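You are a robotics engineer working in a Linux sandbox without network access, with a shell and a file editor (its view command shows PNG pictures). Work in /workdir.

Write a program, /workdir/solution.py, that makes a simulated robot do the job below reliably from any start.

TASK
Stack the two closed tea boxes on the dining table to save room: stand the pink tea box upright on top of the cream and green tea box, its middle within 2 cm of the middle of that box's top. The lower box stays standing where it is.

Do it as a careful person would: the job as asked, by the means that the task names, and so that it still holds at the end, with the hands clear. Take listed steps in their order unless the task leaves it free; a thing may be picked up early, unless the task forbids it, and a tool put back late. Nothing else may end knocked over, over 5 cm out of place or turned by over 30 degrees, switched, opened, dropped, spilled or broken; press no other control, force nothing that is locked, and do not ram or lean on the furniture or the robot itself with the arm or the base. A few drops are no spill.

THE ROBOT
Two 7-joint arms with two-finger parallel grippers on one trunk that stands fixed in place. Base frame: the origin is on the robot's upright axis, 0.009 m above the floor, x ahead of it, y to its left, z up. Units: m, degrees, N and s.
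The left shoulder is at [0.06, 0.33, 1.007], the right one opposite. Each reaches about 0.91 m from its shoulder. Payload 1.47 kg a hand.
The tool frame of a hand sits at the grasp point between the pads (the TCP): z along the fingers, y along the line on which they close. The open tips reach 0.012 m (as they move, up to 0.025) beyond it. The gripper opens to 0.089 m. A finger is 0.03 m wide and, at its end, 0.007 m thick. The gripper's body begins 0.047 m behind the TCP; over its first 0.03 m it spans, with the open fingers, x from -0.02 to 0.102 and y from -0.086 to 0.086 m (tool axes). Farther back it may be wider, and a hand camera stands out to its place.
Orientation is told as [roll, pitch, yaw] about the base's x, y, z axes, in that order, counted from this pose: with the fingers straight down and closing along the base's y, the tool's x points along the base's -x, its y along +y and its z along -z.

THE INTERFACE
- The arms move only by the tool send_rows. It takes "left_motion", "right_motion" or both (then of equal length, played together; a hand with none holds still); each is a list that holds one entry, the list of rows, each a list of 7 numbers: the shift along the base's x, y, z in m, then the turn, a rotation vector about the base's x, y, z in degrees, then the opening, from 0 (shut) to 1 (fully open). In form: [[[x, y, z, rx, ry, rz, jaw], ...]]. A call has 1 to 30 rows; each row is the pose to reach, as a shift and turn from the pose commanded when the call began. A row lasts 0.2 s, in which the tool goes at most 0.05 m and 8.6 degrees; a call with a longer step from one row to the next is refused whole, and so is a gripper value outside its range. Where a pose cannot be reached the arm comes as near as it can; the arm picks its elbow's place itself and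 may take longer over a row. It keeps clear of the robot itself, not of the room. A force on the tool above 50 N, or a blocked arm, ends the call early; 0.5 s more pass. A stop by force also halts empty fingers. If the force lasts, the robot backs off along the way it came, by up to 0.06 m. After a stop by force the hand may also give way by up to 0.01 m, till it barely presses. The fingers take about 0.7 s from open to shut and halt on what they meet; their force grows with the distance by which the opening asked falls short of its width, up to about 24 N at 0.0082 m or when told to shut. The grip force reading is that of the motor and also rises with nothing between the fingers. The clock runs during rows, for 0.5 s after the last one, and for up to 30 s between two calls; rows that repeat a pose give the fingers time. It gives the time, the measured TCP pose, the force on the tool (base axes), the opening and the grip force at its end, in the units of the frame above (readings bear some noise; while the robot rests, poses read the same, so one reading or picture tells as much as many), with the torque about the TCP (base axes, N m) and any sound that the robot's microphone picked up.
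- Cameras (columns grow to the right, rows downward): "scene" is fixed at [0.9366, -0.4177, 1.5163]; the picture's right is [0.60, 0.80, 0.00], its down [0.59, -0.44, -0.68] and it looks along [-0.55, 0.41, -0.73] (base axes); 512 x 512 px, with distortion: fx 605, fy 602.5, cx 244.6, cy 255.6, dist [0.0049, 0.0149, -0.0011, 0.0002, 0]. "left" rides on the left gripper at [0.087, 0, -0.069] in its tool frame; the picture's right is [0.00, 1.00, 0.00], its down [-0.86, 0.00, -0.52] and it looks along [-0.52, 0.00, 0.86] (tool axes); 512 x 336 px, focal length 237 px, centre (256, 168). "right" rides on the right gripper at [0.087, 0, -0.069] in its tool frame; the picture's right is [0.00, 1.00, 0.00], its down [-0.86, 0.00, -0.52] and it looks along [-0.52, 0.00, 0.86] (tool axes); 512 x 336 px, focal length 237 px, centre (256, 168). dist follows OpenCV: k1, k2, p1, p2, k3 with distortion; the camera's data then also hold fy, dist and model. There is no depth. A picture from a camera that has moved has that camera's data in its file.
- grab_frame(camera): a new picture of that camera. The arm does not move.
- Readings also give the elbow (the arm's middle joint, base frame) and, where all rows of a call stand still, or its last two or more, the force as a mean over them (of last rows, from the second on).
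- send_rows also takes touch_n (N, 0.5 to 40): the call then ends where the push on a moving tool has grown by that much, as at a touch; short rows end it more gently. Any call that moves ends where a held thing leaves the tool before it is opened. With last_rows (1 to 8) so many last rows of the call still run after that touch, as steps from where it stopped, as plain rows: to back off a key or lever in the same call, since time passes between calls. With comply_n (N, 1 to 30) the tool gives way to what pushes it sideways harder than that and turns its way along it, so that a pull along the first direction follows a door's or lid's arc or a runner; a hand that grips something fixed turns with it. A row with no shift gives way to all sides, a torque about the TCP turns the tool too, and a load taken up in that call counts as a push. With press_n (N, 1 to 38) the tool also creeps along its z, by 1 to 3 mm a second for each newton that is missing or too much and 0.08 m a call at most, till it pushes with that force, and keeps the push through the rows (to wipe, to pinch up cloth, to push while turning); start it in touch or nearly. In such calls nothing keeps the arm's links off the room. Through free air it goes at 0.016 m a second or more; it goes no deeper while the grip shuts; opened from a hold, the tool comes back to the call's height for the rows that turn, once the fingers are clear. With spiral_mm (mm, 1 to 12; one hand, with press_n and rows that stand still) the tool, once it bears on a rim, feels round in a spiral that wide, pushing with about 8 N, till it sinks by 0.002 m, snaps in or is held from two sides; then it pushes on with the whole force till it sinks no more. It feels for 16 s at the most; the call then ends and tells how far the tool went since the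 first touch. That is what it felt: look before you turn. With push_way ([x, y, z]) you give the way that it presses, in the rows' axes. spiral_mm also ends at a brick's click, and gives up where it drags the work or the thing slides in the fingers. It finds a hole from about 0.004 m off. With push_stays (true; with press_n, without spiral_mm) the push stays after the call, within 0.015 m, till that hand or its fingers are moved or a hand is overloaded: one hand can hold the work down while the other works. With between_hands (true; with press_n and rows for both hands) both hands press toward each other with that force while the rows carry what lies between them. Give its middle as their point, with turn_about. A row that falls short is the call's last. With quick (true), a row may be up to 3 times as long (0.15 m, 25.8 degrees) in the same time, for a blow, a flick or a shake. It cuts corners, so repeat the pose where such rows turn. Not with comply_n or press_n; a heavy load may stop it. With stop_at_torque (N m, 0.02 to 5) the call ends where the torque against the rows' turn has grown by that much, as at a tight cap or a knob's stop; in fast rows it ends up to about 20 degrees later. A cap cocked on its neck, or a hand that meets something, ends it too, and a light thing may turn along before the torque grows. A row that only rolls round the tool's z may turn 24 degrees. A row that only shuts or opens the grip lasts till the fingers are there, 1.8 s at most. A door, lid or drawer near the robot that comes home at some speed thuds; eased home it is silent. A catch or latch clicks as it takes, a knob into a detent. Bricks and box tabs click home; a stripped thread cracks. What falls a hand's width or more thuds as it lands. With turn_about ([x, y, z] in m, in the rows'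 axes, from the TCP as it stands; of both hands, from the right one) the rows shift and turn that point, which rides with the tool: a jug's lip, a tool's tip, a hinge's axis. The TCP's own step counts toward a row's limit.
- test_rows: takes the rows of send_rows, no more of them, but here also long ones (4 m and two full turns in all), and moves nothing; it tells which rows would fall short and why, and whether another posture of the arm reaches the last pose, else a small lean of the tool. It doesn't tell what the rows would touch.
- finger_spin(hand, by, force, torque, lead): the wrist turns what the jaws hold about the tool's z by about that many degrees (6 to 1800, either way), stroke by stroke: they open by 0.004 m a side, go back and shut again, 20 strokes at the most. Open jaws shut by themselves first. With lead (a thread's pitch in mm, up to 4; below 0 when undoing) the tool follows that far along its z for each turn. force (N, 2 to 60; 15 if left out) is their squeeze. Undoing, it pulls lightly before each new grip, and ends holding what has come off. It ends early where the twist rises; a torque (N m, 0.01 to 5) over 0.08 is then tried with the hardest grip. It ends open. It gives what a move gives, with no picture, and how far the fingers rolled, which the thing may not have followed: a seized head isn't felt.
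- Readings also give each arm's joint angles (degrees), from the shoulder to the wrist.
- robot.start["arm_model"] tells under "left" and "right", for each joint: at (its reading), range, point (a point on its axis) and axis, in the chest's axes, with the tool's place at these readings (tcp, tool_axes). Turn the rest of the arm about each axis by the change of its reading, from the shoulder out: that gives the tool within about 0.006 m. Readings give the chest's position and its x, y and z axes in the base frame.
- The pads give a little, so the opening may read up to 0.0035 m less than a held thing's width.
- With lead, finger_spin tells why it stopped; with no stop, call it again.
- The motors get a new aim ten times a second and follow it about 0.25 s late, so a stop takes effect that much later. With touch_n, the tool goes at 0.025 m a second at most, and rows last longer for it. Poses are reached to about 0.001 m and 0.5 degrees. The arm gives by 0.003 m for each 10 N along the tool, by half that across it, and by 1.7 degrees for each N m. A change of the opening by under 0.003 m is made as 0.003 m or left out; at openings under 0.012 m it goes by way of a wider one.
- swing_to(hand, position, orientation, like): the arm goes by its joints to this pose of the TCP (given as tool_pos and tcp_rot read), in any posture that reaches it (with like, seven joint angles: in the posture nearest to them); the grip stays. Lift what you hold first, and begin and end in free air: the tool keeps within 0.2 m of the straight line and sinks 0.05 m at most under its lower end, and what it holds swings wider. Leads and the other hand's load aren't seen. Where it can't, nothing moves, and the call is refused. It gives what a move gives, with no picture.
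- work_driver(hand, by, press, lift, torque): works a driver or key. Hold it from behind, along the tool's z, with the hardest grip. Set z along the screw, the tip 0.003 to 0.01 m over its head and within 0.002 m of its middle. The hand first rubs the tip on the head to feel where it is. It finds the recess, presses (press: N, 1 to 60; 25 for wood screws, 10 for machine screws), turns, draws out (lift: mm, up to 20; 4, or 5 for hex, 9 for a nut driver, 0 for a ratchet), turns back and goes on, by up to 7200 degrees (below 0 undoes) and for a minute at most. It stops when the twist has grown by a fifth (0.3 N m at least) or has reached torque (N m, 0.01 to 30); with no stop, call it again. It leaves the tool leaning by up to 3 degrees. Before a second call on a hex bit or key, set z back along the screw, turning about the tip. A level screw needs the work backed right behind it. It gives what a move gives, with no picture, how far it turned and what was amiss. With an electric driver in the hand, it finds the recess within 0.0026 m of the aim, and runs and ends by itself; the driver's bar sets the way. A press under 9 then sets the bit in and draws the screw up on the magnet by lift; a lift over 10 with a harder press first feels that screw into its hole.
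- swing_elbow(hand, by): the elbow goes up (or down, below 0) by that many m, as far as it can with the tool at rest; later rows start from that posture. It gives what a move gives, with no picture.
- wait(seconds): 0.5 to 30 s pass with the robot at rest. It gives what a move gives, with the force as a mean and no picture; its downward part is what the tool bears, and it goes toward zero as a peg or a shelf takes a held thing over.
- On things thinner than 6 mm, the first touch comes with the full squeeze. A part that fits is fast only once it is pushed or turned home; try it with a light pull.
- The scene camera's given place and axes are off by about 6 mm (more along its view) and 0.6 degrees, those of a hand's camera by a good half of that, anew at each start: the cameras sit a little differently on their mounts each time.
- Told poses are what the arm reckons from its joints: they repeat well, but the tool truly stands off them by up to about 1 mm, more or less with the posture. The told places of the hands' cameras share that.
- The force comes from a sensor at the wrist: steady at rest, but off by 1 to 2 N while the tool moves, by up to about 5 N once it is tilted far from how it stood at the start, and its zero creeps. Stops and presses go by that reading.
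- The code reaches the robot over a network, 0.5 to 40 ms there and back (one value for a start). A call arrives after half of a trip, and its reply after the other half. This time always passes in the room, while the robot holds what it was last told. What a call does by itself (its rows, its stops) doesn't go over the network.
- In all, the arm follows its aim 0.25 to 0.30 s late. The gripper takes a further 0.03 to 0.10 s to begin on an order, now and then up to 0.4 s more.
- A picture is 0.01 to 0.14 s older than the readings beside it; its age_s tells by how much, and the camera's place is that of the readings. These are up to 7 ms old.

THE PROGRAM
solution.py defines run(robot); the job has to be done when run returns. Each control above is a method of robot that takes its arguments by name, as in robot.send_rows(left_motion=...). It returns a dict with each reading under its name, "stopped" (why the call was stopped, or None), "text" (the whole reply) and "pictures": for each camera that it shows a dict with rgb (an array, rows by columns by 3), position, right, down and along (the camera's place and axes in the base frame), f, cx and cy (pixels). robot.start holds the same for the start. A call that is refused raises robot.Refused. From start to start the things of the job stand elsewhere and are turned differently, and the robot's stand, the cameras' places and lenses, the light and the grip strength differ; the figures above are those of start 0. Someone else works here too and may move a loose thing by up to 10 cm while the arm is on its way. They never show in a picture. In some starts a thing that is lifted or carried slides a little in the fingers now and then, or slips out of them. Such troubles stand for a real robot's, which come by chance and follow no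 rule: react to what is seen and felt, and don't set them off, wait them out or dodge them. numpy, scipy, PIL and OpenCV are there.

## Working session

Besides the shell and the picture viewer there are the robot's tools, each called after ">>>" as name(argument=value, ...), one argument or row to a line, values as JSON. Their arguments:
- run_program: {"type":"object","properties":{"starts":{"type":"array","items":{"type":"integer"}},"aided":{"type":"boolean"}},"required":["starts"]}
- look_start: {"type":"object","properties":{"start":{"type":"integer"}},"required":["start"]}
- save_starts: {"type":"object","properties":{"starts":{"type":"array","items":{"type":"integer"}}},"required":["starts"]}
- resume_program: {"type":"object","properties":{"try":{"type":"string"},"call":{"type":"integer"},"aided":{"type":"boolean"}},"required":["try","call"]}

Start 0 reads:
clock: 0.0
left_tool_pos: [0.3854, 0.0698, 1.1163]
left_tcp_rot: [0.0, 0.0, 0.0]
left_wrist_force: [0.0, 0.0, 0.0]
left_wrist_torque: [0.0, 0.0, 0.0]
left_gripper_width: 0.0888
left_gripper_force: 0.1
left_joint angles: [36.2, -11.2, 2.1, 104.3, 0.4, 86.9, -141.7]
left_elbow: [0.0542, 0.3322, 1.305]
right_tool_pos: [0.3684, -0.2801, 1.1157]
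right_tcp_rot: [0.0, 0.0, 0.0]
right_wrist_force: [0.0, 0.0, 0.0]
right_wrist_torque: [0.0, 0.0, 0.0]
right_gripper_width: 0.0888
right_gripper_force: 0.0
right_joint angles: [81.6, -51.1, -40.5, 118.5, -31.2, 102.7, -134.2]
right_elbow: [0.064, -0.536, 1.2219]
chest position: [0.0, 0.0001, 1.0071]
chest axes: [[1.0, 0.0, 0.0], [0.0, 1.0, 0.0], [0.0, 0.0, 1.0]]
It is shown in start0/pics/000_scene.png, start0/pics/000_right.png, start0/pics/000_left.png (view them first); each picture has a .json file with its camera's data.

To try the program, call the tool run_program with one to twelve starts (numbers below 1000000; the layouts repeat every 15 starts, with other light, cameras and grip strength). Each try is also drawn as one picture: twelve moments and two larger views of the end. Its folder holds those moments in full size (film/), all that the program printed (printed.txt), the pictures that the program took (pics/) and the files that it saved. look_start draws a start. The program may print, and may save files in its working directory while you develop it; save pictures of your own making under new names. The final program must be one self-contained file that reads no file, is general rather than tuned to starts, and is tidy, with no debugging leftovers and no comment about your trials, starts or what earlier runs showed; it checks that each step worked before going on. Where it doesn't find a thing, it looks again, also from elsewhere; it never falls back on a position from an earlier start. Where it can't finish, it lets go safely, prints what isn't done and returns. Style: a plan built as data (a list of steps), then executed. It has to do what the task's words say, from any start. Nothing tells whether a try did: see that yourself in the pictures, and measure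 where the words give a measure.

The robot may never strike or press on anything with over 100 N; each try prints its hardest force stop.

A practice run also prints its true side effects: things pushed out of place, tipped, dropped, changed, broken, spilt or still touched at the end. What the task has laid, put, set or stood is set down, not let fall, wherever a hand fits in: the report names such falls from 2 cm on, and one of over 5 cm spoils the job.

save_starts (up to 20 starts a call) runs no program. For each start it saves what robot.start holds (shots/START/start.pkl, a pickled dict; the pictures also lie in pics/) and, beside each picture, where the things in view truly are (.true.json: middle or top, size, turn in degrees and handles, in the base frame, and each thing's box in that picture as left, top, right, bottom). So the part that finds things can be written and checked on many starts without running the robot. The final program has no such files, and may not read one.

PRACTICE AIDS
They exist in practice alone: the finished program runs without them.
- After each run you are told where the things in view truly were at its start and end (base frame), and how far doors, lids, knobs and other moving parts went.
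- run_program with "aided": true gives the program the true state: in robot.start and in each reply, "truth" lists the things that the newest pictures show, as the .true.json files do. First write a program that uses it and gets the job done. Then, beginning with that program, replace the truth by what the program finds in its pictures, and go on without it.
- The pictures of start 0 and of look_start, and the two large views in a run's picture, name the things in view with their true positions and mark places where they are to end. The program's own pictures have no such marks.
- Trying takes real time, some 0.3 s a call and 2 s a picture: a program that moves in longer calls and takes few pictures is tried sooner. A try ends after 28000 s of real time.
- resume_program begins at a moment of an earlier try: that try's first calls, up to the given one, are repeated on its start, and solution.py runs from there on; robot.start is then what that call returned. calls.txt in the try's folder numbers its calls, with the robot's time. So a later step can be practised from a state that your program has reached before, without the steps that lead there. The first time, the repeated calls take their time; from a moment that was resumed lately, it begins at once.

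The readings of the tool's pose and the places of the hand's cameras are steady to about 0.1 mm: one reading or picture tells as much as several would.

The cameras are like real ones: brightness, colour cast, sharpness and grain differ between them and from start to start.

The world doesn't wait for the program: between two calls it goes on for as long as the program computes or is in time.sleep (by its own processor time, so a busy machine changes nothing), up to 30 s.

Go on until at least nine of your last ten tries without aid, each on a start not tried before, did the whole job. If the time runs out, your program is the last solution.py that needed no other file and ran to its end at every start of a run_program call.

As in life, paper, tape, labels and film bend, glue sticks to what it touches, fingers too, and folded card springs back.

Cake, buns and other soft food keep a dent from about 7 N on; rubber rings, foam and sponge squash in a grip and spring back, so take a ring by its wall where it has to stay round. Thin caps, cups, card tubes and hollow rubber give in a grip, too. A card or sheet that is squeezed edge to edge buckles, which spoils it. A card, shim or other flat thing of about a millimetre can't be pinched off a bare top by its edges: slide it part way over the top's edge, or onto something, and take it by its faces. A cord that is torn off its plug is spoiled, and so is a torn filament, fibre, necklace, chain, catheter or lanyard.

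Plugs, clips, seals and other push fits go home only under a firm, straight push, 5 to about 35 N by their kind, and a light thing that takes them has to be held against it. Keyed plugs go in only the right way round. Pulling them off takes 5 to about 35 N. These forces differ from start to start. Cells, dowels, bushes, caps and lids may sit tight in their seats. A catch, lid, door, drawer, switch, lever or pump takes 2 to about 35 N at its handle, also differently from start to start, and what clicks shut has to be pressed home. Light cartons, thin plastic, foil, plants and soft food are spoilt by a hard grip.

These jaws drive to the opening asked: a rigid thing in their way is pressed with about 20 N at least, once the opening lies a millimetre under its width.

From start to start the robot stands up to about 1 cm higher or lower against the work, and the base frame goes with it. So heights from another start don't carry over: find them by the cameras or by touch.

```bash
cd /workdir && ls -laR . | head -50 && for f in start0/pics/*.json; do echo $f; cat $f; echo; done
```

```text
.:
total 16
drwxr-xr-x  4 agent agent 4096 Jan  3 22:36 .
drwxr-xr-x 22 root  root  4096 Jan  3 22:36 ..
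drwxr-xr-x  2 agent agent 4096 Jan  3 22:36 pics
drwxr-xr-x  3 agent agent 4096 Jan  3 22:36 start0

./pics:
total 8
drwxr-xr-x 2 agent agent 4096 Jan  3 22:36 .
drwxr-xr-x 4 agent agent 4096 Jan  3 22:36 ..

./start0:
total 12
drwxr-xr-x 3 agent agent 4096 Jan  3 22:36 .
drwxr-xr-x 4 agent agent 4096 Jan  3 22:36 ..
drwxr-xr-x 2 agent agent 4096 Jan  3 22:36 pics

./start0/pics:
total 892
drwxr-xr-x 2 agent agent   4096 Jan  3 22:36 .
drwxr-xr-x 3 agent agent   4096 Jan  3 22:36 ..
-rw-r--r-- 1 agent agent    195 Jan  1  1970 000_left.json
-rw-r--r-- 1 agent agent 277757 Jan  1  1970 000_left.png
-rw-r--r-- 1 agent agent    195 Jan  1  1970 000_right.json
-rw-r--r-- 1 agent agent 261390 Jan  1  1970 000_right.png
-rw-r--r-- 1 agent agent    276 Jan  1  1970 000_scene.json
-rw-r--r-- 1 agent agent 351778 Jan  1  1970 000_scene.png
start0/pics/000_left.json
{"position": [0.2993, 0.0687, 1.186], "right": [0.0013, 1.0, 0.0003], "down": [0.8557, -0.0013, 0.5175], "along": [0.5175, -0.0004, -0.8557], "f": 236.8, "cx": 256.0, "cy": 168.0, "age_s": 0.042}
start0/pics/000_right.json
{"position": [0.2819, -0.28, 1.1845], "right": [0.0015, 1.0, 0.0002], "down": [0.8554, -0.0015, 0.5179], "along": [0.5179, -0.0007, -0.8554], "f": 236.8, "cx": 256.0, "cy": 168.0, "age_s": 0.039}
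start0/pics/000_scene.json
{"position": [0.9366, -0.4177, 1.5163], "right": [0.5957, 0.8032, 0.0], "down": [0.5869, -0.4353, -0.6826], "along": [-0.5483, 0.4066, -0.7308], "f": 605.0, "cx": 244.6, "cy": 255.6, "fy": 602.5, "dist": [0.0049, 0.0149, -0.0011, 0.0002, 0], "model": "radial", "age_s": 0.029}
```

View /workdir/start0/pics/000_scene.png

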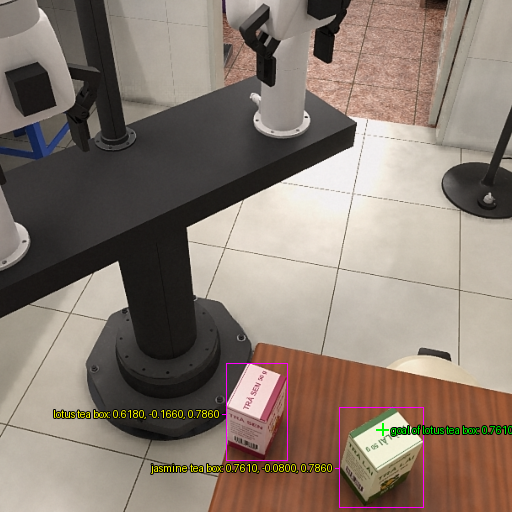

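View /workdir/start0/pics/000_right.png

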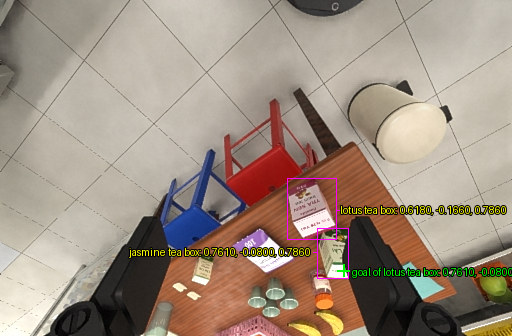

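View /workdir/start0/pics/000_left.png

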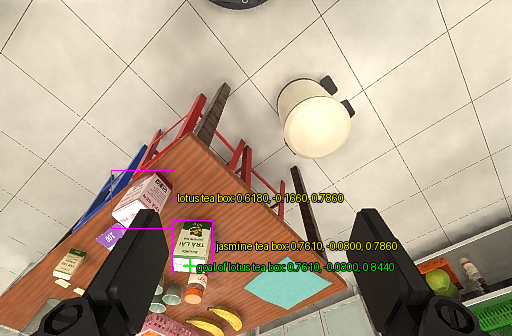

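>>> save_starts(
  starts=[0,1,2,3,4,5,6,7,8,9,10,11,12,13,14,15,16,17,18,19],
)

```text
shots/0: start.pkl, pics/000_scene.true.json, pics/000_right.true.json, pics/000_left.true.json
shots/1: start.pkl, pics/000_scene.true.json, pics/000_right.true.json, pics/000_left.true.json
shots/2: start.pkl, pics/000_scene.true.json, pics/000_right.true.json, pics/000_left.true.json
shots/3: start.pkl, pics/000_scene.true.json, pics/000_right.true.json, pics/000_left.true.json
shots/4: start.pkl, pics/000_scene.true.json, pics/000_right.true.json, pics/000_left.true.json
shots/5: start.pkl, pics/000_scene.true.json, pics/000_right.true.json, pics/000_left.true.json
shots/6: start.pkl, pics/000_scene.true.json, pics/000_right.true.json, pics/000_left.true.json
shots/7: start.pkl, pics/000_scene.true.json, pics/000_right.true.json, pics/000_left.true.json
shots/8: start.pkl, pics/000_scene.true.json, pics/000_right.true.json, pics/000_left.true.json
shots/9: start.pkl, pics/000_scene.true.json, pics/000_right.true.json, pics/000_left.true.json
shots/10: start.pkl, pics/000_scene.true.json, pics/000_right.true.json, pics/000_left.true.json
shots/11: start.pkl, pics/000_scene.true.json, pics/000_right.true.json, pics/000_left.true.json
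shots/12: start.pkl, pics/000_scene.true.json, pics/000_right.true.json, pics/000_left.true.json
shots/13: start.pkl, pics/000_scene.true.json, pics/000_right.true.json, pics/000_left.true.json
shots/14: start.pkl, pics/000_scene.true.json, pics/000_right.true.json, pics/000_left.true.json
shots/15: start.pkl, pics/000_scene.true.json, pics/000_right.true.json, pics/000_left.true.json
shots/16: start.pkl, pics/000_scene.true.json, pics/000_right.true.json, pics/000_left.true.json
shots/17: start.pkl, pics/000_scene.true.json, pics/000_right.true.json, pics/000_left.true.json
shots/18: start.pkl, pics/000_scene.true.json, pics/000_right.true.json, pics/000_left.true.json
shots/19: start.pkl, pics/000_scene.true.json, pics/000_right.true.json, pics/000_left.true.json
```

```bash
cd /workdir && ls shots/0 shots/0/pics; for f in shots/0/pics/*.true.json; do echo $f; cat $f; echo; done; python3 -c "
import pickle
d=pickle.load(open('shots/0/start.pkl','rb'))
for k,v in d.items():
    if k=='pictures':
        for c,p in v.items(): print(c,{a:(b if a!='rgb' else b.shape) for a,b in p.items()})
    else: print(k,repr(v))
"; nproc; free -g; python3 -V; pip list 2>/dev/null
```

```text
shots/0:
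pics
start.pkl

shots/0/pics:
000_left.json
000_left.png
000_left.true.json
000_right.json
000_right.png
000_right.true.json
000_scene.json
000_scene.png
000_scene.true.json
shots/0/pics/000_left.true.json
{"time_s": 0.0, "things": [{"name": "lotus tea box", "centre": [0.618, -0.166, 0.786], "size": [0.07, 0.055, 0.11], "yaw": 120.0, "tilt": 0, "foot_top_z": [0.731, 0.841], "box": [111, 170, 173, 228]}, {"name": "jasmine tea box", "centre": [0.761, -0.08, 0.786], "size": [0.07, 0.055, 0.11], "yaw": -96.0, "tilt": 0, "foot_top_z": [0.731, 0.841], "box": [172, 220, 212, 273]}]}
shots/0/pics/000_right.true.json
{"time_s": 0.0, "things": [{"name": "lotus tea box", "centre": [0.618, -0.166, 0.786], "size": [0.07, 0.055, 0.11], "yaw": 120.0, "tilt": 0, "foot_top_z": [0.731, 0.841], "box": [287, 178, 336, 239]}, {"name": "jasmine tea box", "centre": [0.761, -0.08, 0.786], "size": [0.07, 0.055, 0.11], "yaw": -96.0, "tilt": 0, "foot_top_z": [0.731, 0.841], "box": [317, 228, 348, 278]}]}
shots/0/pics/000_scene.true.json
{"time_s": 0.0, "things": [{"name": "lotus tea box", "centre": [0.618, -0.166, 0.786], "size": [0.07, 0.055, 0.11], "yaw": 120.0, "tilt": 0, "foot_top_z": [0.731, 0.841], "box": [226, 363, 287, 460]}, {"name": "jasmine tea box", "centre": [0.761, -0.08, 0.786], "size": [0.07, 0.055, 0.11], "yaw": -96.0, "tilt": 0, "foot_top_z": [0.731, 0.841], "box": [339, 407, 423, 507]}]}
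stopped None
text 'clock: 0.0\nleft_tool_pos: [0.3854, 0.0698, 1.1163]\nleft_tcp_rot: [0.0, 0.0, 0.0]\nleft_wrist_force: [0.0, 0.0, 0.0]\nleft_wrist_torque: [0.0, 0.0, 0.0]\nleft_gripper_width: 0.0888\nleft_gripper_force: 0.1\nleft_joint angles: [36.2, -11.2, 2.1, 104.3, 0.4, 86.9, -141.7]\nleft_elbow: [0.0542, 0.3322, 1.305]\nright_tool_pos: [0.3684, -0.2801, 1.1157]\nright_tcp_rot: [0.0, 0.0, 0.0]\nright_wrist_force: [0.0, 0.0, 0.0]\nright_wrist_torque: [0.0, 0.0, 0.0]\nright_gripper_width: 0.0888\nright_gripper_force: 0.0\nright_joint angles: [81.6, -51.1, -40.5, 118.5, -31.2, 102.7, -134.2]\nright_elbow: [0.064, -0.536, 1.2219]\nchest position: [0.0, 0.0001, 1.0071]\nchest axes: [[1.0, 0.0, 0.0], [0.0, 1.0, 0.0], [0.0, 0.0, 1.0]]'
clock 0.0
left_tool_pos [0.3854, 0.0698, 1.1163]
left_tcp_rot [0.0, 0.0, 0.0]
left_wrist_force [0.0, 0.0, 0.0]
left_wrist_torque [0.0, 0.0, 0.0]
left_gripper_width 0.0888
left_gripper_force 0.1
left_joint angles [36.2, -11.2, 2.1, 104.3, 0.4, 86.9, -141.7]
left_elbow [0.0542, 0.3322, 1.305]
right_tool_pos [0.3684, -0.2801, 1.1157]
right_tcp_rot [0.0, 0.0, 0.0]
right_wrist_force [0.0, 0.0, 0.0]
right_wrist_torque [0.0, 0.0, 0.0]
right_gripper_width 0.0888
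right_gripper_force 0.0
right_joint angles [81.6, -51.1, -40.5, 118.5, -31.2, 102.7, -134.2]
right_elbow [0.064, -0.536, 1.2219]
chest position [0.0, 0.0001, 1.0071]
chest axes [[1.0, 0.0, 0.0], [0.0, 1.0, 0.0], [0.0, 0.0, 1.0]]
scene {'position': array([ 0.9366, -0.4177,  1.5163]), 'right': array([0.5957, 0.8032, 0.    ]), 'down': array([ 0.5869, -0.4353, -0.6826]), 'along': array([-0.5483,  0.4066, -0.7308]), 'f': 605.0, 'cx': 244.6, 'cy': 255.6, 'fy': 602.5, 'dist': array([ 0.0049,  0.0149, -0.0011,  0.0002,  0.    ]), 'model': 'radial', 'age_s': 0.029, 'rgb': (512, 512, 3)}
right {'position': array([ 0.2819, -0.28  ,  1.1845]), 'right': array([1.5e-03, 1.0e+00, 2.0e-04]), 'down': array([ 0.8554, -0.0015,  0.5179]), 'along': array([ 5.179e-01, -7.000e-04, -8.554e-01]), 'f': 236.8, 'cx': 256.0, 'cy': 168.0, 'age_s': 0.039, 'rgb': (336, 512, 3)}
left {'position': array([0.2993, 0.0687, 1.186 ]), 'right': array([1.3e-03, 1.0e+00, 3.0e-04]), 'down': array([ 0.8557, -0.0013,  0.5175]), 'along': array([ 5.175e-01, -4.000e-04, -8.557e-01]), 'f': 236.8, 'cx': 256.0, 'cy': 168.0, 'age_s': 0.042, 'rgb': (336, 512, 3)}
arm_model {'left': {'at': [36.25, -11.21, 2.13, 104.34, 0.4, 86.89, -141.68], 'range': [[-175.0, 175.0], [-116.0, 118.0], [-175.0, 175.0], [-3.0, 181.0], [-175.0, 175.0], [-95.0, 178.0], [-175.0, 175.0]], 'point': [[0.06, 0.33, 0.0], [0.06, 0.33, 0.0], [0.0141, 0.3637, 0.2874], [0.0544, 0.3317, 0.2976], [0.3258, 0.1166, 0.3562], [0.3258, 0.1166, 0.3562], [0.3854, 0.0695, 0.2591]], 'axis': [[0.0, 0.0, -1.0], [0.5913, 0.8065, 0.0], [0.1567, -0.1149, -0.9809], [0.6203, 0.7844, 0.0072], [-0.7834, 0.619, 0.0549], [0.62, 0.7846, 0.0002], [0.0003, -0.0005, 1.0]], 'slides': [False, False, False, False, False, False, False], 'tcp': [0.3853, 0.0696, 0.1093], 'tool_axes': [[-1.0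, -0.0001, 0.0003], [-0.0001, 1.0, 0.0005], [-0.0003, 0.0005, -1.0]]}, 'right': {'at': [81.59, -51.06, -40.47, 118.48, -31.16, 102.72, -134.2], 'range': [[-175.0, 175.0], [-116.0, 118.0], [-175.0, 175.0], [-3.0, 181.0], [-175.0, 175.0], [-95.0, 178.0], [-175.0, 175.0]], 'point': [[0.06, -0.33, 0.0], [0.06, -0.33, 0.0], [0.0267, -0.5554, 0.1841], [0.064, -0.5356, 0.2152], [0.3155, -0.3346, 0.3554], [0.3155, -0.3346, 0.3554], [0.3685, -0.2801, 0.2584]], 'axis': [[0.0, 0.0, 1.0], [-0.9892, 0.1463, 0.0], [-0.1138, -0.7694, 0.6285], [-0.6929, 0.5148, 0.5048], [0.6801, 0.6992, 0.2204], [-0.7169, 0.6972, 0.0002], [0.0, 0.0003, -1.0]], 'slides': [False, False, False, False, False, False, False], 'tcp': [0.3685, -0.28, 0.1086], 'tool_axes': [[-1.0, 0.0, 0.0], [0.0, 1.0, 0.0003], [0.0, 0.0003, -1.0]]}}
2
               total        used        free      shared  buff/cache   available
Mem:               3           0           3           0           0           3
Swap:              0           0           0
Python 3.13.15
```

```bash
cd /workdir && cat > mont.py <<'E'
import pickle,numpy as np,cv2,sys
from PIL import Image
def mont(ims,n):
    h,w=ims[0].shape[:2]
    while len(ims)%n: ims.append(np.zeros_like(ims[0]))
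    return np.vstack([np.hstack(ims[i:i+n]) for i in range(0,len(ims),n)])
if __name__=='__main__':
  for c in ['scene','left','right']:
    ims=[]
    for s in range(16):
        d=pickle.load(open(f'shots/{s}/start.pkl','rb'))
        im=np.ascontiguousarray(d['pictures'][c]['rgb']).copy()
        cv2.putText(im,str(s),(5,25),0,0.9,(255,255,0),2)
        ims.append(im)
    Image.fromarray(mont(ims,4)).save(f'm_{c}.png')
E
python3 mont.py
```

```text
(no output)
```

View /workdir/m_scene.png

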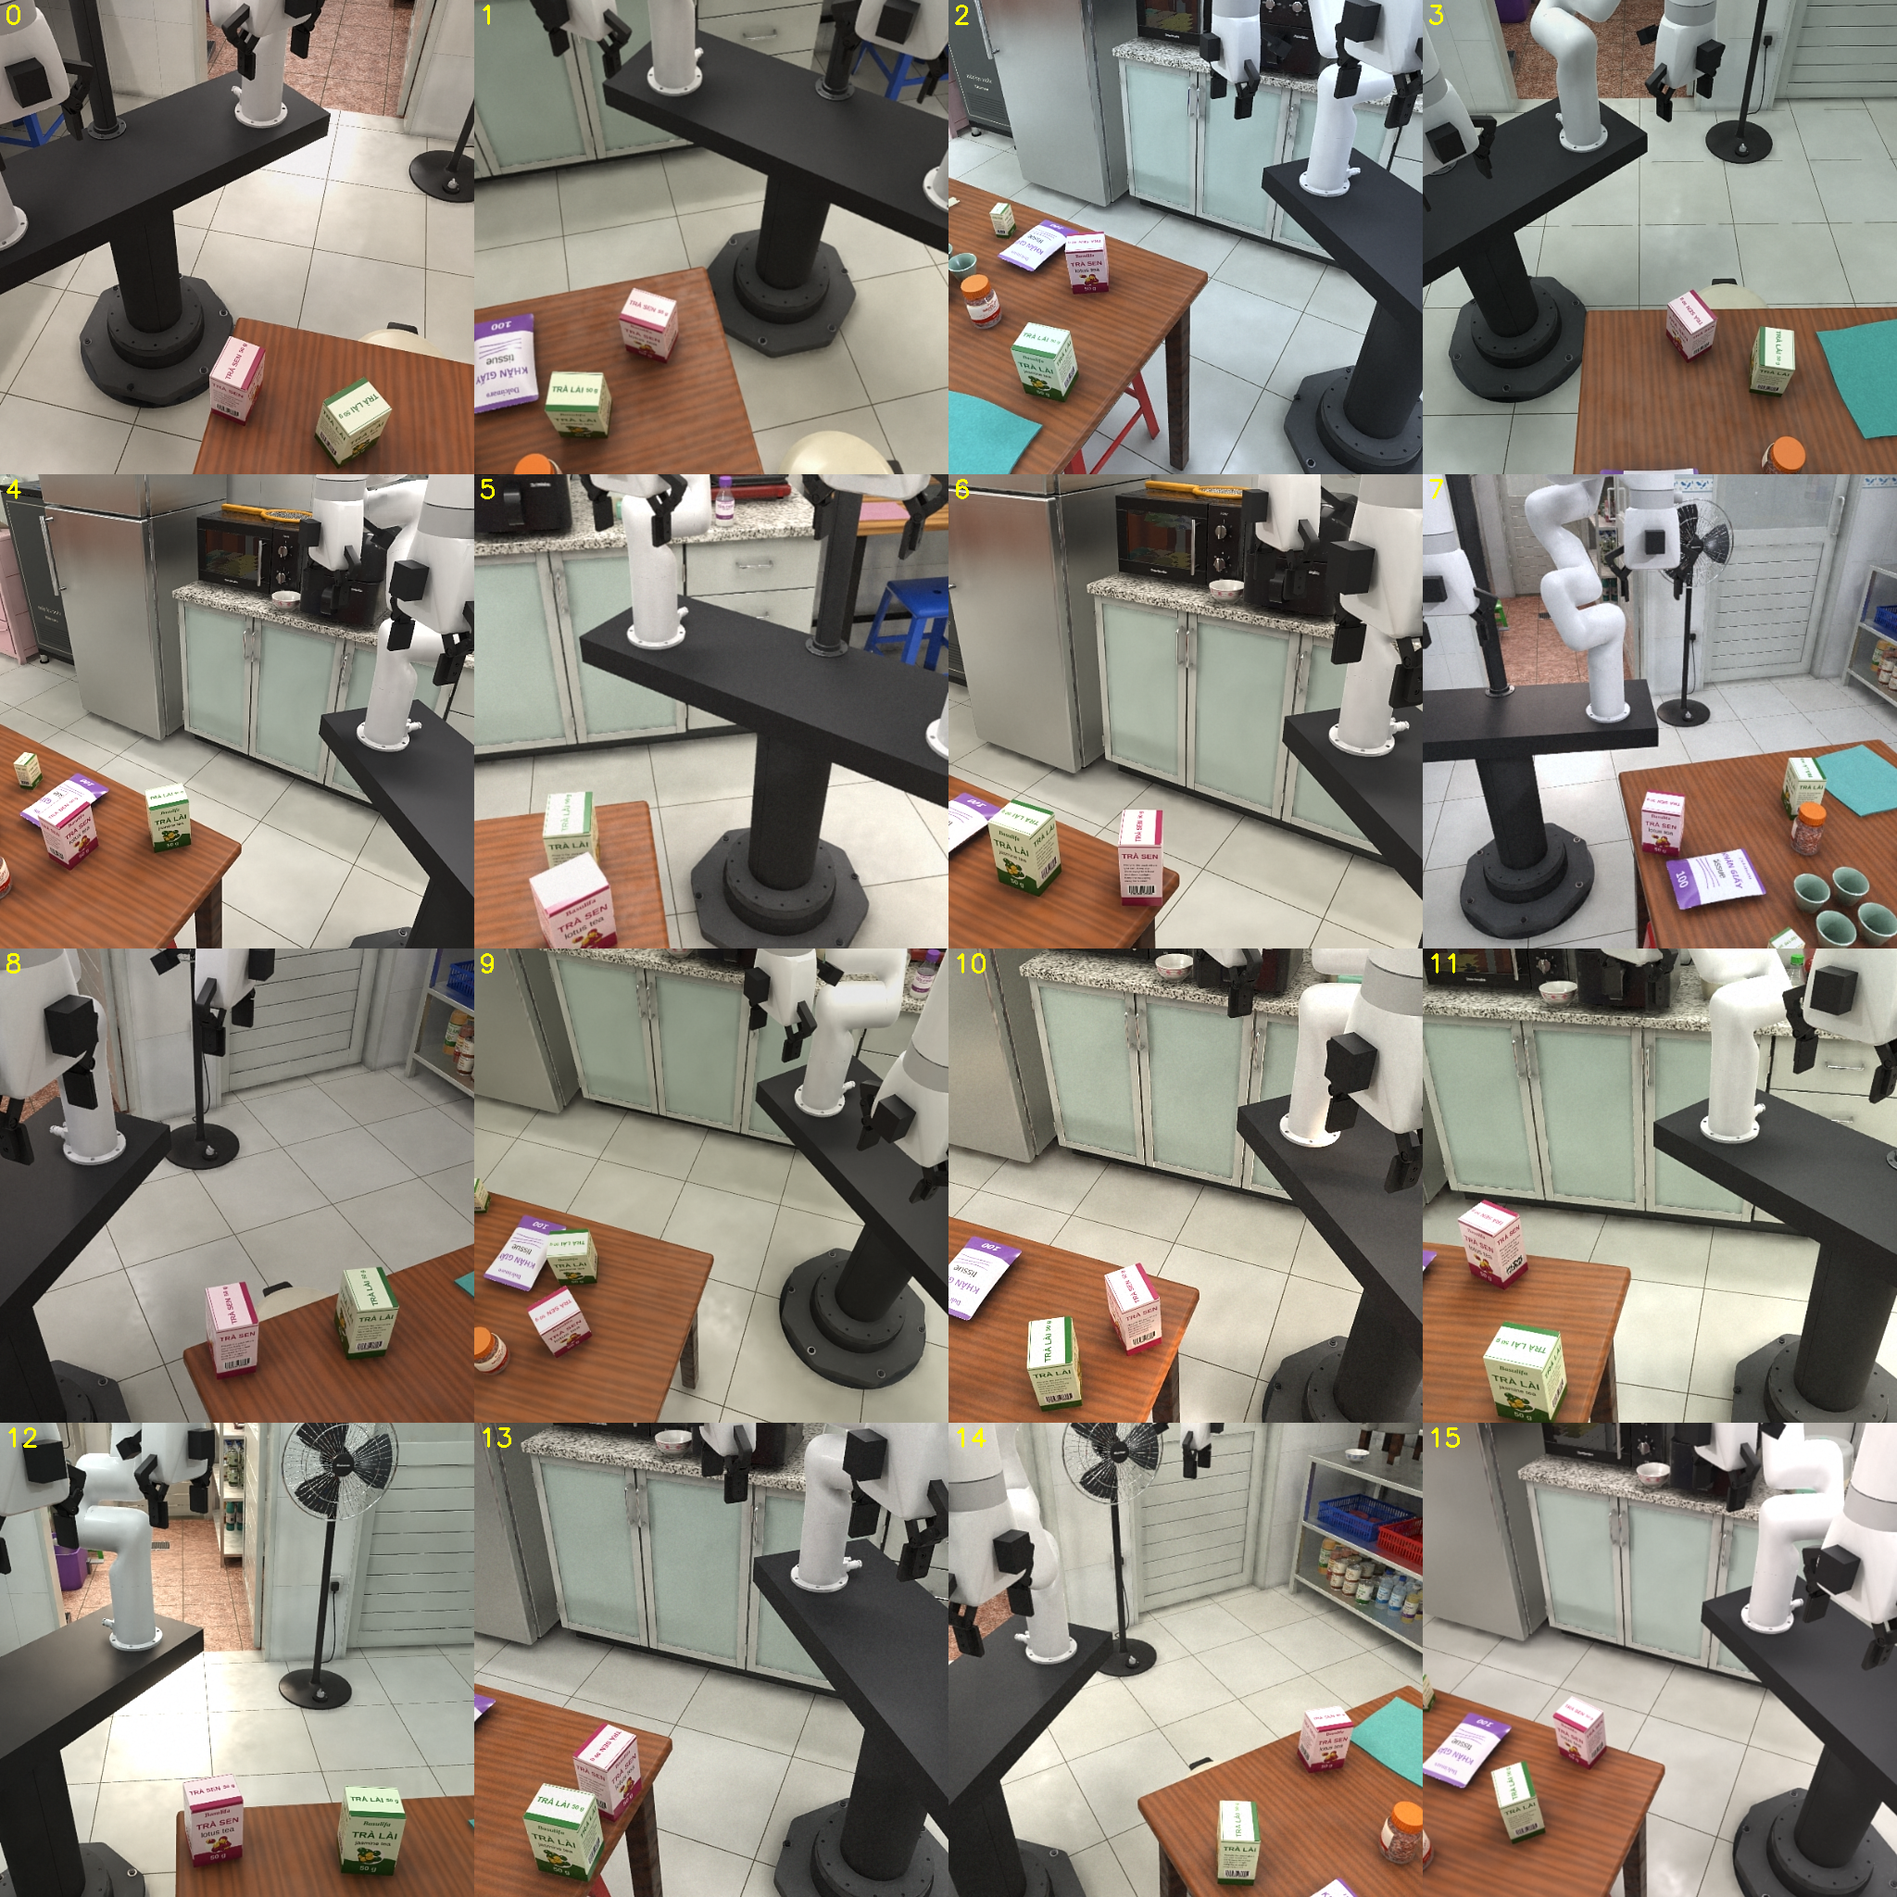

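View /workdir/m_left.png

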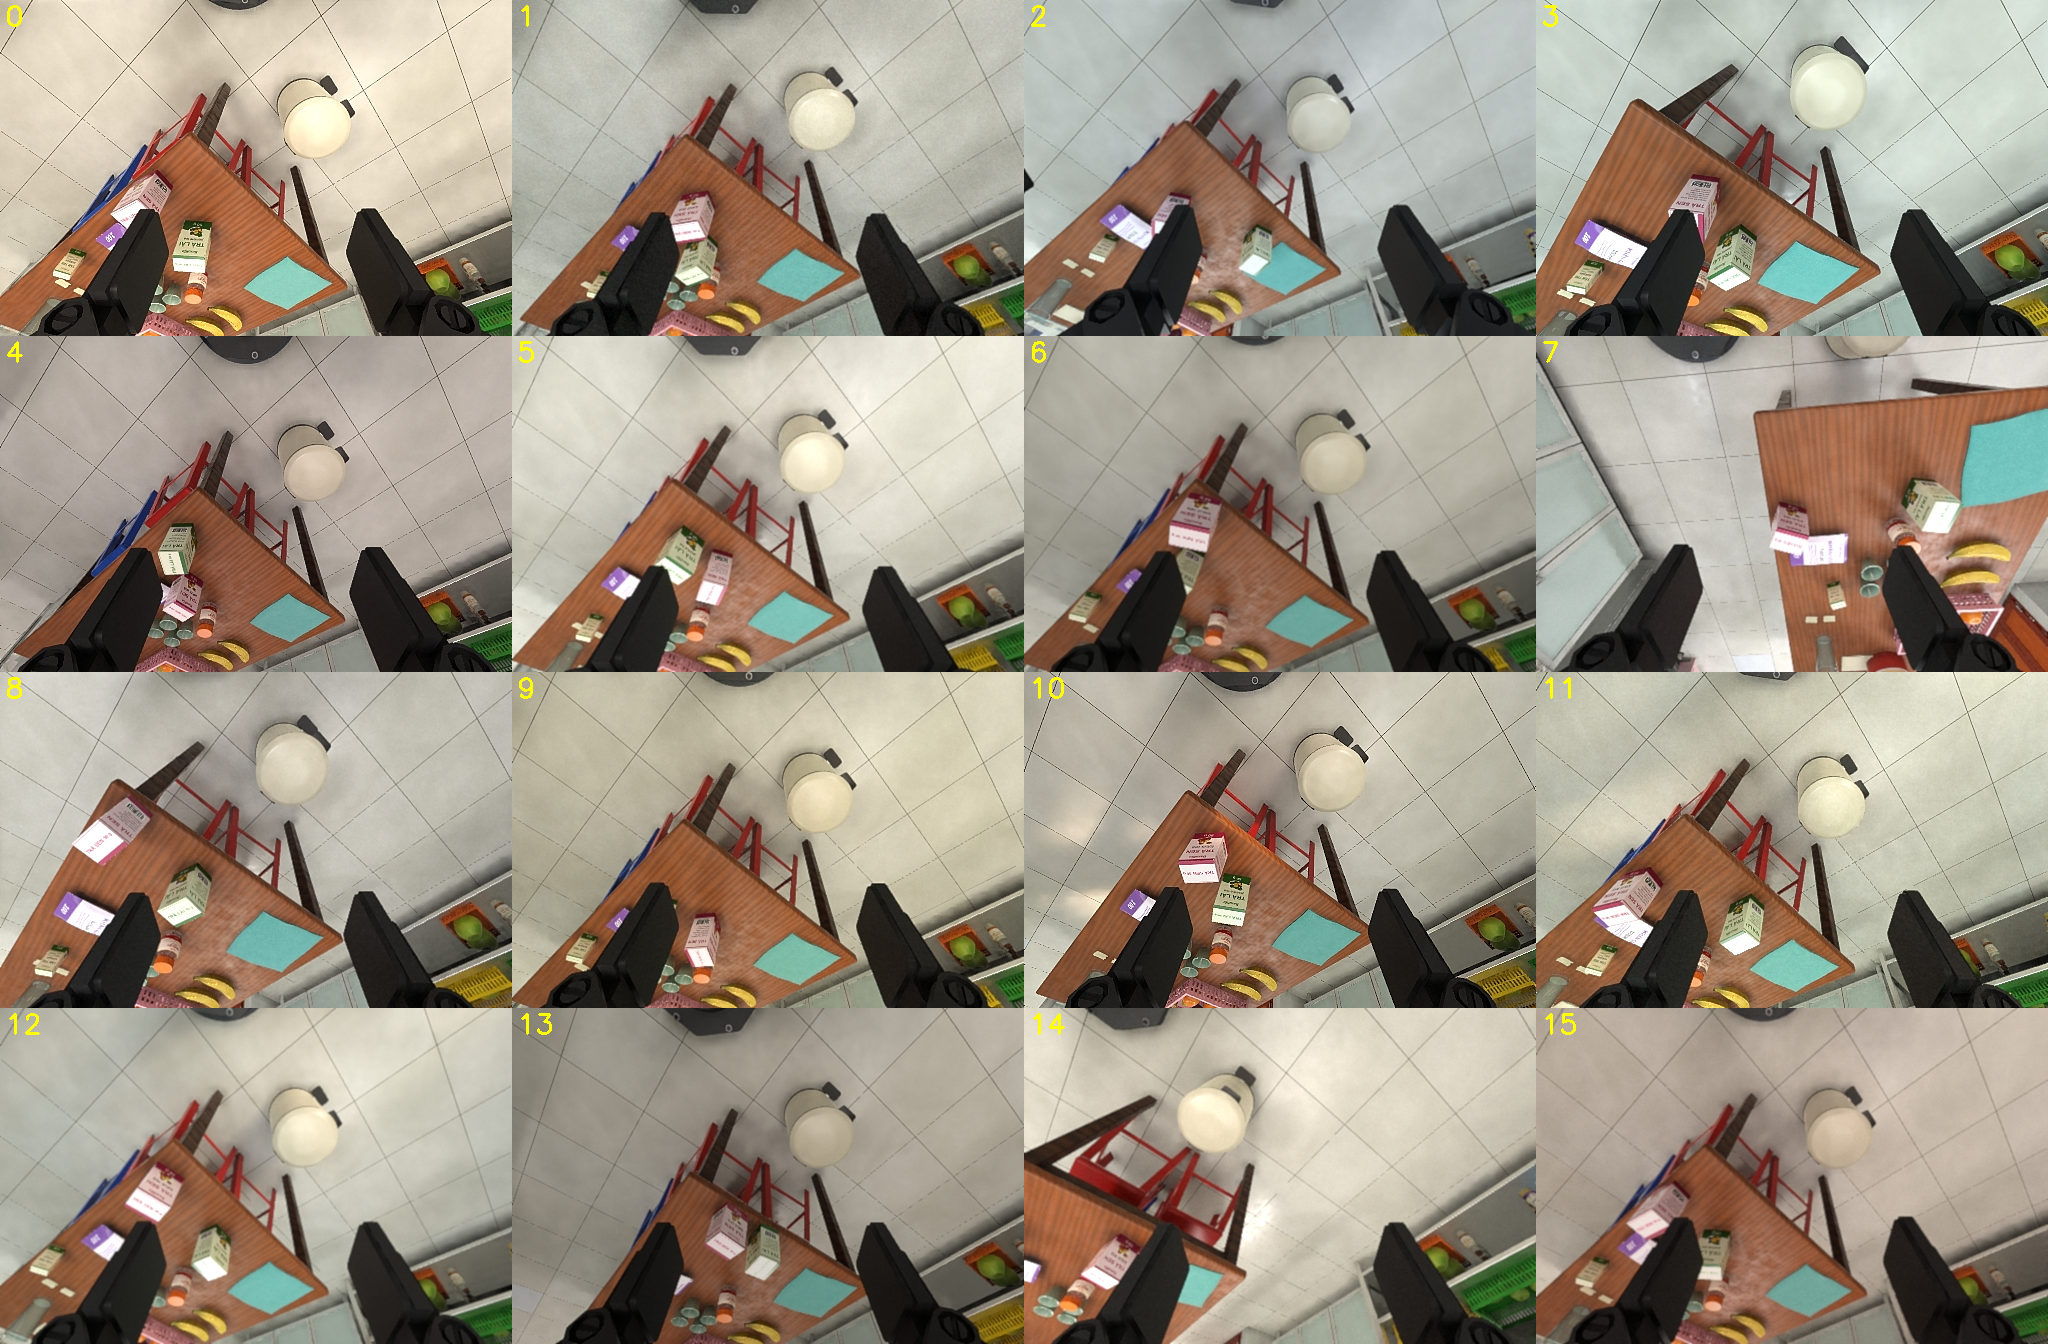

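View /workdir/m_right.png

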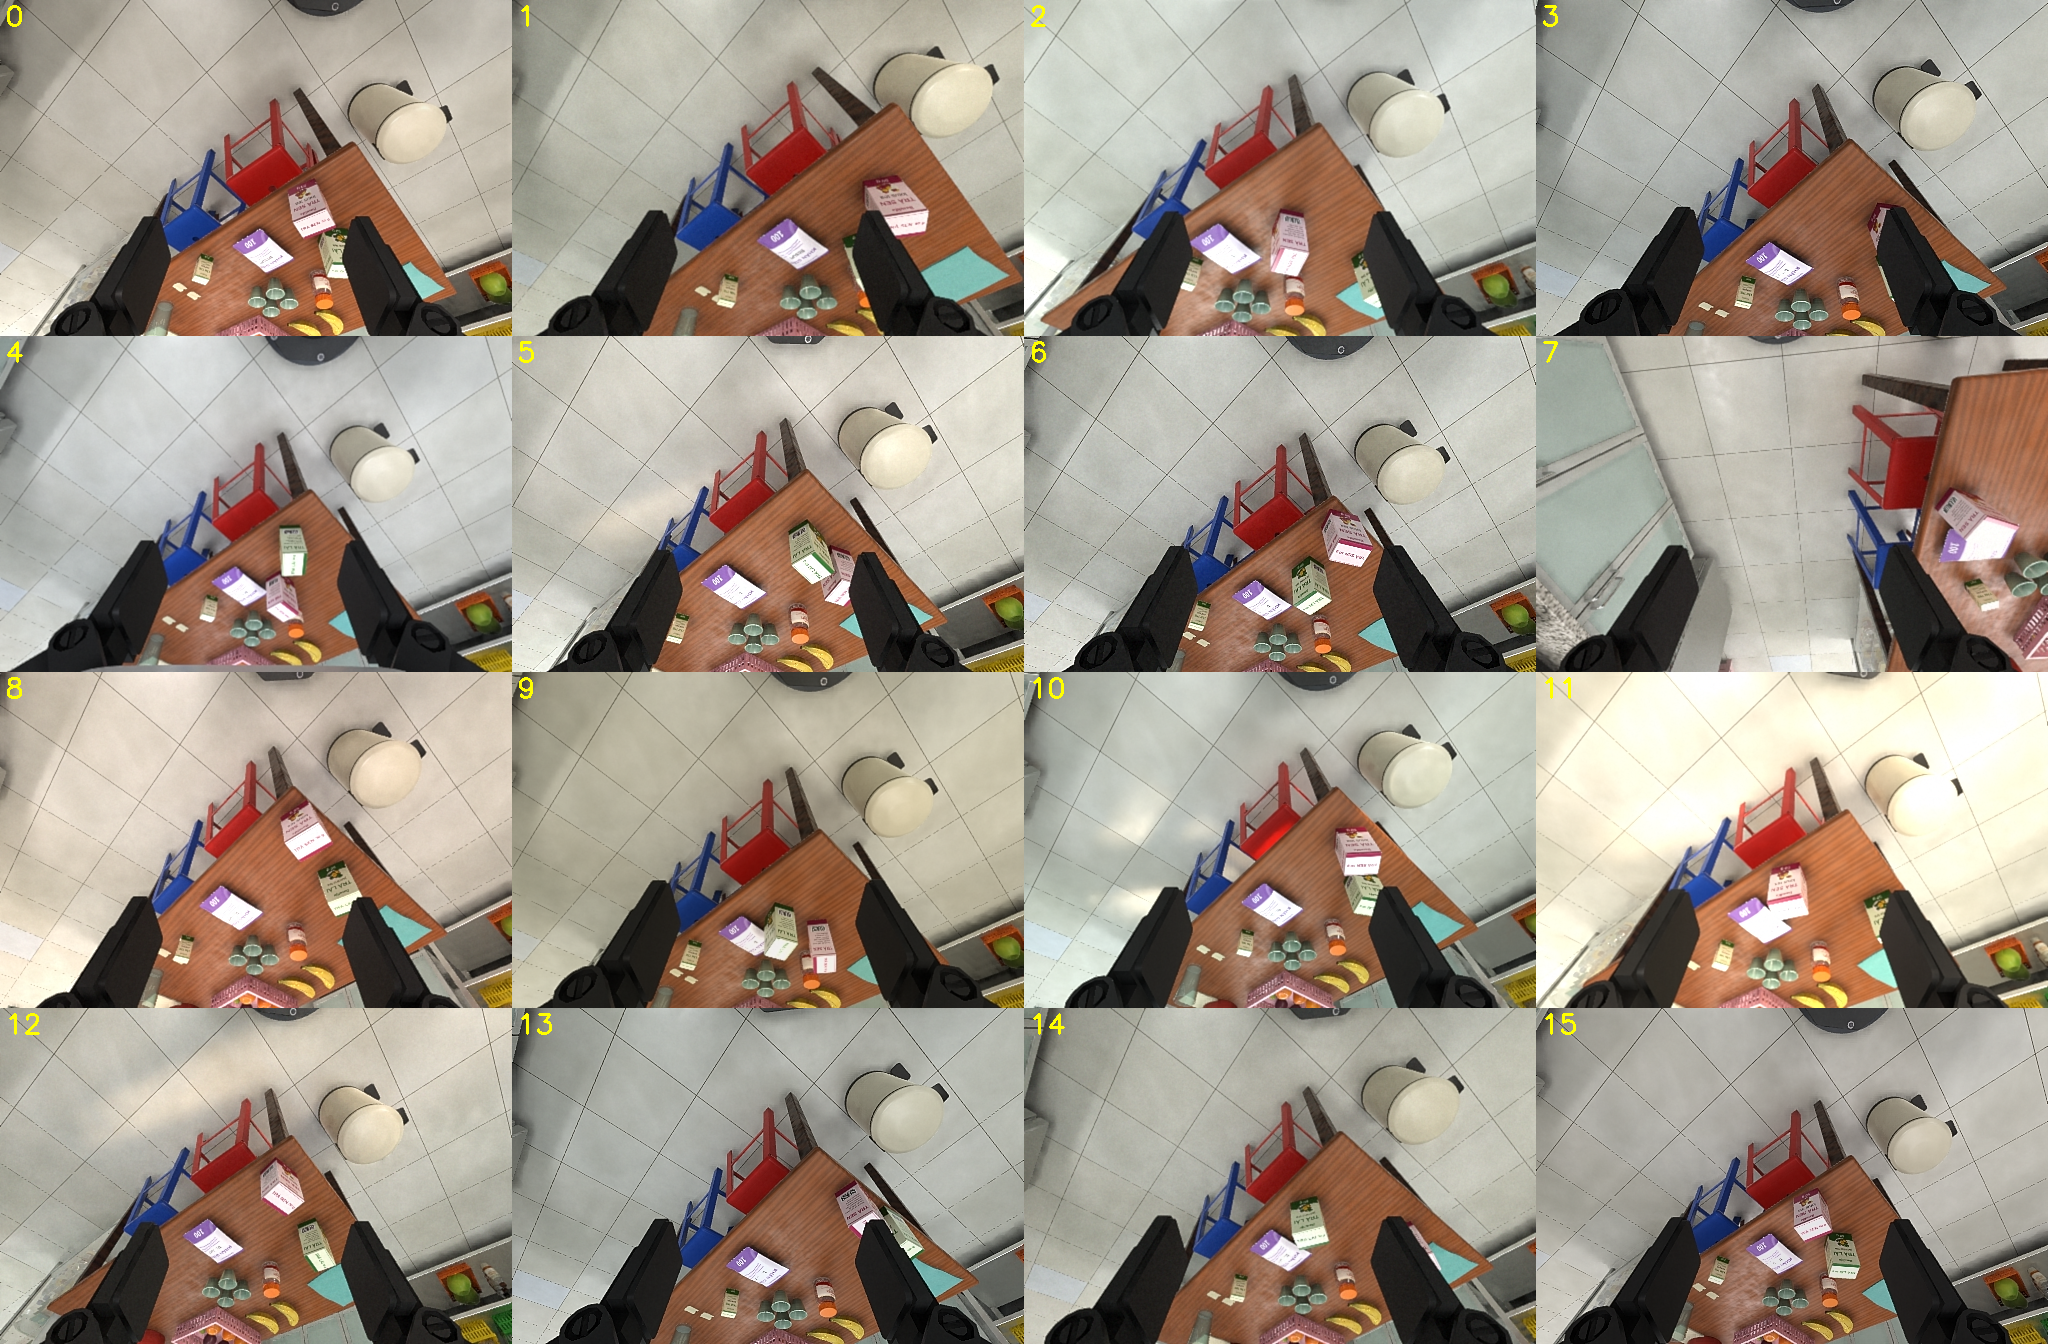

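```bash
cd /workdir && python3 -c "
import pickle,json,numpy as np
for s in range(20):
    d=pickle.load(open(f'shots/{s}/start.pkl','rb'))
    T={}
    for c in ['scene','left','right']:
        for t in json.load(open(f'shots/{s}/pics/000_{c}.true.json'))['things']:
            T.setdefault(t['name'],[t,''])[1]+=c[0]
    print(s,d['left_tool_pos'],d['right_tool_pos'],d['left_tcp_rot'],d['pictures']['scene']['position'],d['pictures']['scene']['f'],d['pictures']['left']['f'],d['chest position'])
    for n,(t,c) in T.items(): print('    ',n,t['centre'],t['size'],t['yaw'],t['foot_top_z'],c)
import scipy,cv2; print(scipy.__version__,cv2.__version__,np.__version__)
"
```

```text
0 [0.3854, 0.0698, 1.1163] [0.3684, -0.2801, 1.1157] [0.0, 0.0, 0.0] [ 0.9366 -0.4177  1.5163] 605.0 236.8 [0.0, 0.0001, 1.0071]
     lotus tea box [0.618, -0.166, 0.786] [0.07, 0.055, 0.11] 120.0 [0.731, 0.841] slr
     jasmine tea box [0.761, -0.08, 0.786] [0.07, 0.055, 0.11] -96.0 [0.731, 0.841] slr
1 [0.3447, 0.1859, 1.1428] [0.438, -0.2231, 1.0733] [0.0, 0.0, -0.1] [0.9559 0.2962 1.5795] 619.2 236.8 [-0.0001, -0.0001, 1.0071]
     lotus tea box [0.644, 0.012, 0.796] [0.07, 0.055, 0.11] 102.0 [0.741, 0.851] slr
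     jasmine tea box [0.799, 0.001, 0.796] [0.07, 0.055, 0.11] 120.0 [0.741, 0.851] slr
2 [0.3798, 0.0959, 1.1815] [0.4154, -0.2037, 1.0742] [0.0, 0.0, 0.0] [0.8215 0.5488 1.4329] 535.3 236.8 [-0.0001, -0.0002, 1.0071]
     lotus tea box [0.714, -0.185, 0.802] [0.07, 0.055, 0.11] -16.0 [0.747, 0.857] slr
     jasmine tea box [0.832, 0.023, 0.802] [0.07, 0.055, 0.11] 143.0 [0.747, 0.857] slr
3 [0.4525, 0.2845, 1.0726] [0.3762, -0.1071, 1.0795] [0.1, 0.0, 0.0] [ 0.9378 -0.2497  1.5677] 534.5 236.8 [-0.0002, -0.0001, 1.0069]
     lotus tea box [0.666, 0.102, 0.794] [0.07, 0.055, 0.11] 170.0 [0.739, 0.849] slr
     jasmine tea box [0.806, 0.152, 0.794] [0.07, 0.055, 0.11] -52.0 [0.739, 0.849] slr
4 [0.3179, 0.0397, 1.1716] [0.312, -0.2369, 1.1648] [0.0, -0.1, 0.0] [0.6979 0.4817 1.4363] 512.3 236.8 [0.0002, -0.0001, 1.0072]
     lotus tea box [0.804, -0.166, 0.79] [0.07, 0.055, 0.11] -138.0 [0.735, 0.845] slr
     jasmine tea box [0.628, -0.149, 0.79] [0.07, 0.055, 0.11] -178.0 [0.735, 0.845] slr
5 [0.3408, 0.1938, 1.1576] [0.3771, -0.1052, 1.1178] [0.0, 0.0, 0.0] [0.9747 0.4073 1.3909] 654.3 236.8 [-0.0001, 0.0, 1.0071]
     lotus tea box [0.708, 0.06, 0.805] [0.07, 0.055, 0.11] 157.0 [0.75, 0.86] slr
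     jasmine tea box [0.634, -0.014, 0.805] [0.07, 0.055, 0.11] -139.0 [0.75, 0.86] slr
6 [0.3793, 0.0972, 1.1208] [0.3359, -0.2025, 1.1234] [0.0, 0.0, 0.0] [0.6968 0.5246 1.348 ] 622.7 236.8 [0.0001, 0.0001, 1.007]
     lotus tea box [0.572, -0.068, 0.794] [0.07, 0.055, 0.11] -107.0 [0.739, 0.849] slr
     jasmine tea box [0.722, -0.133, 0.794] [0.07, 0.055, 0.11] -41.0 [0.739, 0.849] slr
7 [0.3262, 0.423, 1.156] [0.3864, 0.0645, 1.1034] [0.0, 0.0, 0.0] [1.1659 0.3198 1.3956] 477.3 236.8 [0.0002, 0.0001, 1.0069]
     lotus tea box [0.564, 0.417, 0.788] [0.07, 0.055, 0.11] -108.0 [0.733, 0.843] slr
     jasmine tea box [0.501, 0.716, 0.788] [0.07, 0.055, 0.11] 174.0 [0.733, 0.843] slr
8 [0.4037, 0.2261, 1.1038] [0.3747, -0.1138, 1.1531] [-0.1, -0.2, -0.1] [ 0.7066 -0.4604  1.4516] 637.0 236.8 [-0.0001, -0.0, 1.0069]
     lotus tea box [0.515, -0.016, 0.796] [0.07, 0.055, 0.11] 127.0 [0.741, 0.851] slr
     jasmine tea box [0.671, 0.085, 0.796] [0.07, 0.055, 0.11] 121.0 [0.741, 0.851] slr
9 [0.3711, 0.1248, 1.1255] [0.3477, -0.1808, 1.1172] [0.0, 0.0, 0.0] [0.7708 0.3611 1.588 ] 526.8 236.8 [-0.0, -0.0, 1.007]
     lotus tea box [0.827, -0.041, 0.794] [0.07, 0.055, 0.11] 7.0 [0.739, 0.849] slr
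     jasmine tea box [0.766, -0.151, 0.794] [0.07, 0.055, 0.11] -24.0 [0.739, 0.849] slr
10 [0.3551, 0.1654, 1.1367] [0.3561, -0.1635, 1.16] [0.1, 0.0, 0.0] [0.686  0.5086 1.4904] 633.3 236.8 [-0.0001, -0.0002, 1.007]
     lotus tea box [0.561, 0.007, 0.786] [0.07, 0.055, 0.11] -87.0 [0.731, 0.841] slr
     jasmine tea box [0.685, 0.052, 0.786] [0.07, 0.055, 0.11] -103.0 [0.731, 0.841] slr
11 [0.3808, 0.0911, 1.1126] [0.3872, -0.2542, 1.1236] [0.0, 0.0, 0.0] [0.9253 0.3992 1.3889] 644.1 236.8 [-0.0001, -0.0, 1.0071]
     lotus tea box [0.661, -0.262, 0.8] [0.07, 0.055, 0.11] -73.0 [0.745, 0.855] slr
     jasmine tea box [0.749, -0.027, 0.8] [0.07, 0.055, 0.11] -55.0 [0.745, 0.855] slr
12 [0.3676, 0.1343, 1.1385] [0.3684, -0.133, 1.1559] [0.0, 0.0, 0.0] [ 0.883  -0.5137  1.3577] 588.8 236.8 [-0.0001, -0.0, 1.0072]
     lotus tea box [0.572, -0.077, 0.791] [0.07, 0.055, 0.11] 49.0 [0.736, 0.846] slr
     jasmine tea box [0.757, 0.025, 0.791] [0.07, 0.055, 0.11] 30.0 [0.736, 0.846] slr
13 [0.3125, 0.237, 1.1469] [0.3877, -0.0548, 1.1163] [-0.2, 0.0, 0.0] [0.6705 0.7177 1.4508] 661.8 236.8 [-0.0, 0.0001, 1.0068]
     lotus tea box [0.621, 0.141, 0.802] [0.07, 0.055, 0.11] 44.0 [0.747, 0.857] slr
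     jasmine tea box [0.691, 0.223, 0.802] [0.07, 0.055, 0.11] 147.0 [0.747, 0.857] slr
14 [0.3326, 0.6231, 1.1466] [0.3581, -0.1593, 1.1549] [0.0, 0.1, 0.0] [ 0.7567 -0.5875  1.4768] 567.3 236.8 [-0.0001, -0.0, 1.0072]
     lotus tea box [0.749, 0.19, 0.798] [0.07, 0.055, 0.11] 34.0 [0.743, 0.853] slr
     jasmine tea box [0.66, -0.089, 0.798] [0.07, 0.055, 0.11] 109.0 [0.743, 0.853] slr
15 [0.373, 0.1189, 1.1339] [0.3269, -0.2166, 1.1671] [0.0, 0.0, 0.0] [0.7962 0.4188 1.5104] 554.9 236.8 [0.0, -0.0, 1.0071]
     lotus tea box [0.618, -0.166, 0.792] [0.07, 0.055, 0.11] 120.0 [0.737, 0.847] slr
     jasmine tea box [0.761, -0.08, 0.792] [0.07, 0.055, 0.11] -96.0 [0.737, 0.847] slr
16 [0.3604, 0.154, 1.1172] [0.3626, -0.147, 1.1194] [0.0, 0.0, 0.0] [ 0.8115 -0.4705  1.5359] 548.1 236.8 [-0.0, -0.0002, 1.007]
     lotus tea box [0.644, 0.012, 0.792] [0.07, 0.055, 0.11] 102.0 [0.737, 0.847] slr
     jasmine tea box [0.799, 0.001, 0.792] [0.07, 0.055, 0.11] 120.0 [0.737, 0.847] slr
17 [0.371, 0.1261, 1.1219] [0.4095, -0.2781, 1.1181] [0.0, 0.0, 0.0] [0.8848 0.4511 1.4969] 549.9 236.8 [0.0001, 0.0, 1.007]
     lotus tea box [0.714, -0.185, 0.785] [0.07, 0.055, 0.11] -16.0 [0.73, 0.84] slr
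     jasmine tea box [0.832, 0.023, 0.785] [0.07, 0.055, 0.11] 143.0 [0.73, 0.84] slr
18 [0.3161, 0.2308, 1.1711] [0.3814, -0.088, 1.1286] [0.0, 0.0, 0.0] [ 1.1223 -0.1543  1.4184] 580.0 236.8 [0.0001, -0.0001, 1.0071]
     lotus tea box [0.666, 0.102, 0.802] [0.07, 0.055, 0.11] 170.0 [0.747, 0.857] slr
     jasmine tea box [0.806, 0.152, 0.802] [0.07, 0.055, 0.11] -52.0 [0.747, 0.857] slr
19 [0.3845, 0.0741, 1.114] [0.4347, -0.3659, 1.0643] [0.0, 0.0, -0.1] [0.9627 0.0972 1.5735] 631.2 236.8 [-0.0001, 0.0002, 1.0069]
     lotus tea box [0.804, -0.166, 0.79] [0.07, 0.055, 0.11] -138.0 [0.735, 0.845] slr
     jasmine tea box [0.628, -0.149, 0.79] [0.07, 0.055, 0.11] -178.0 [0.735, 0.845] slr
1.16.1 4.12.0 2.3.5
```

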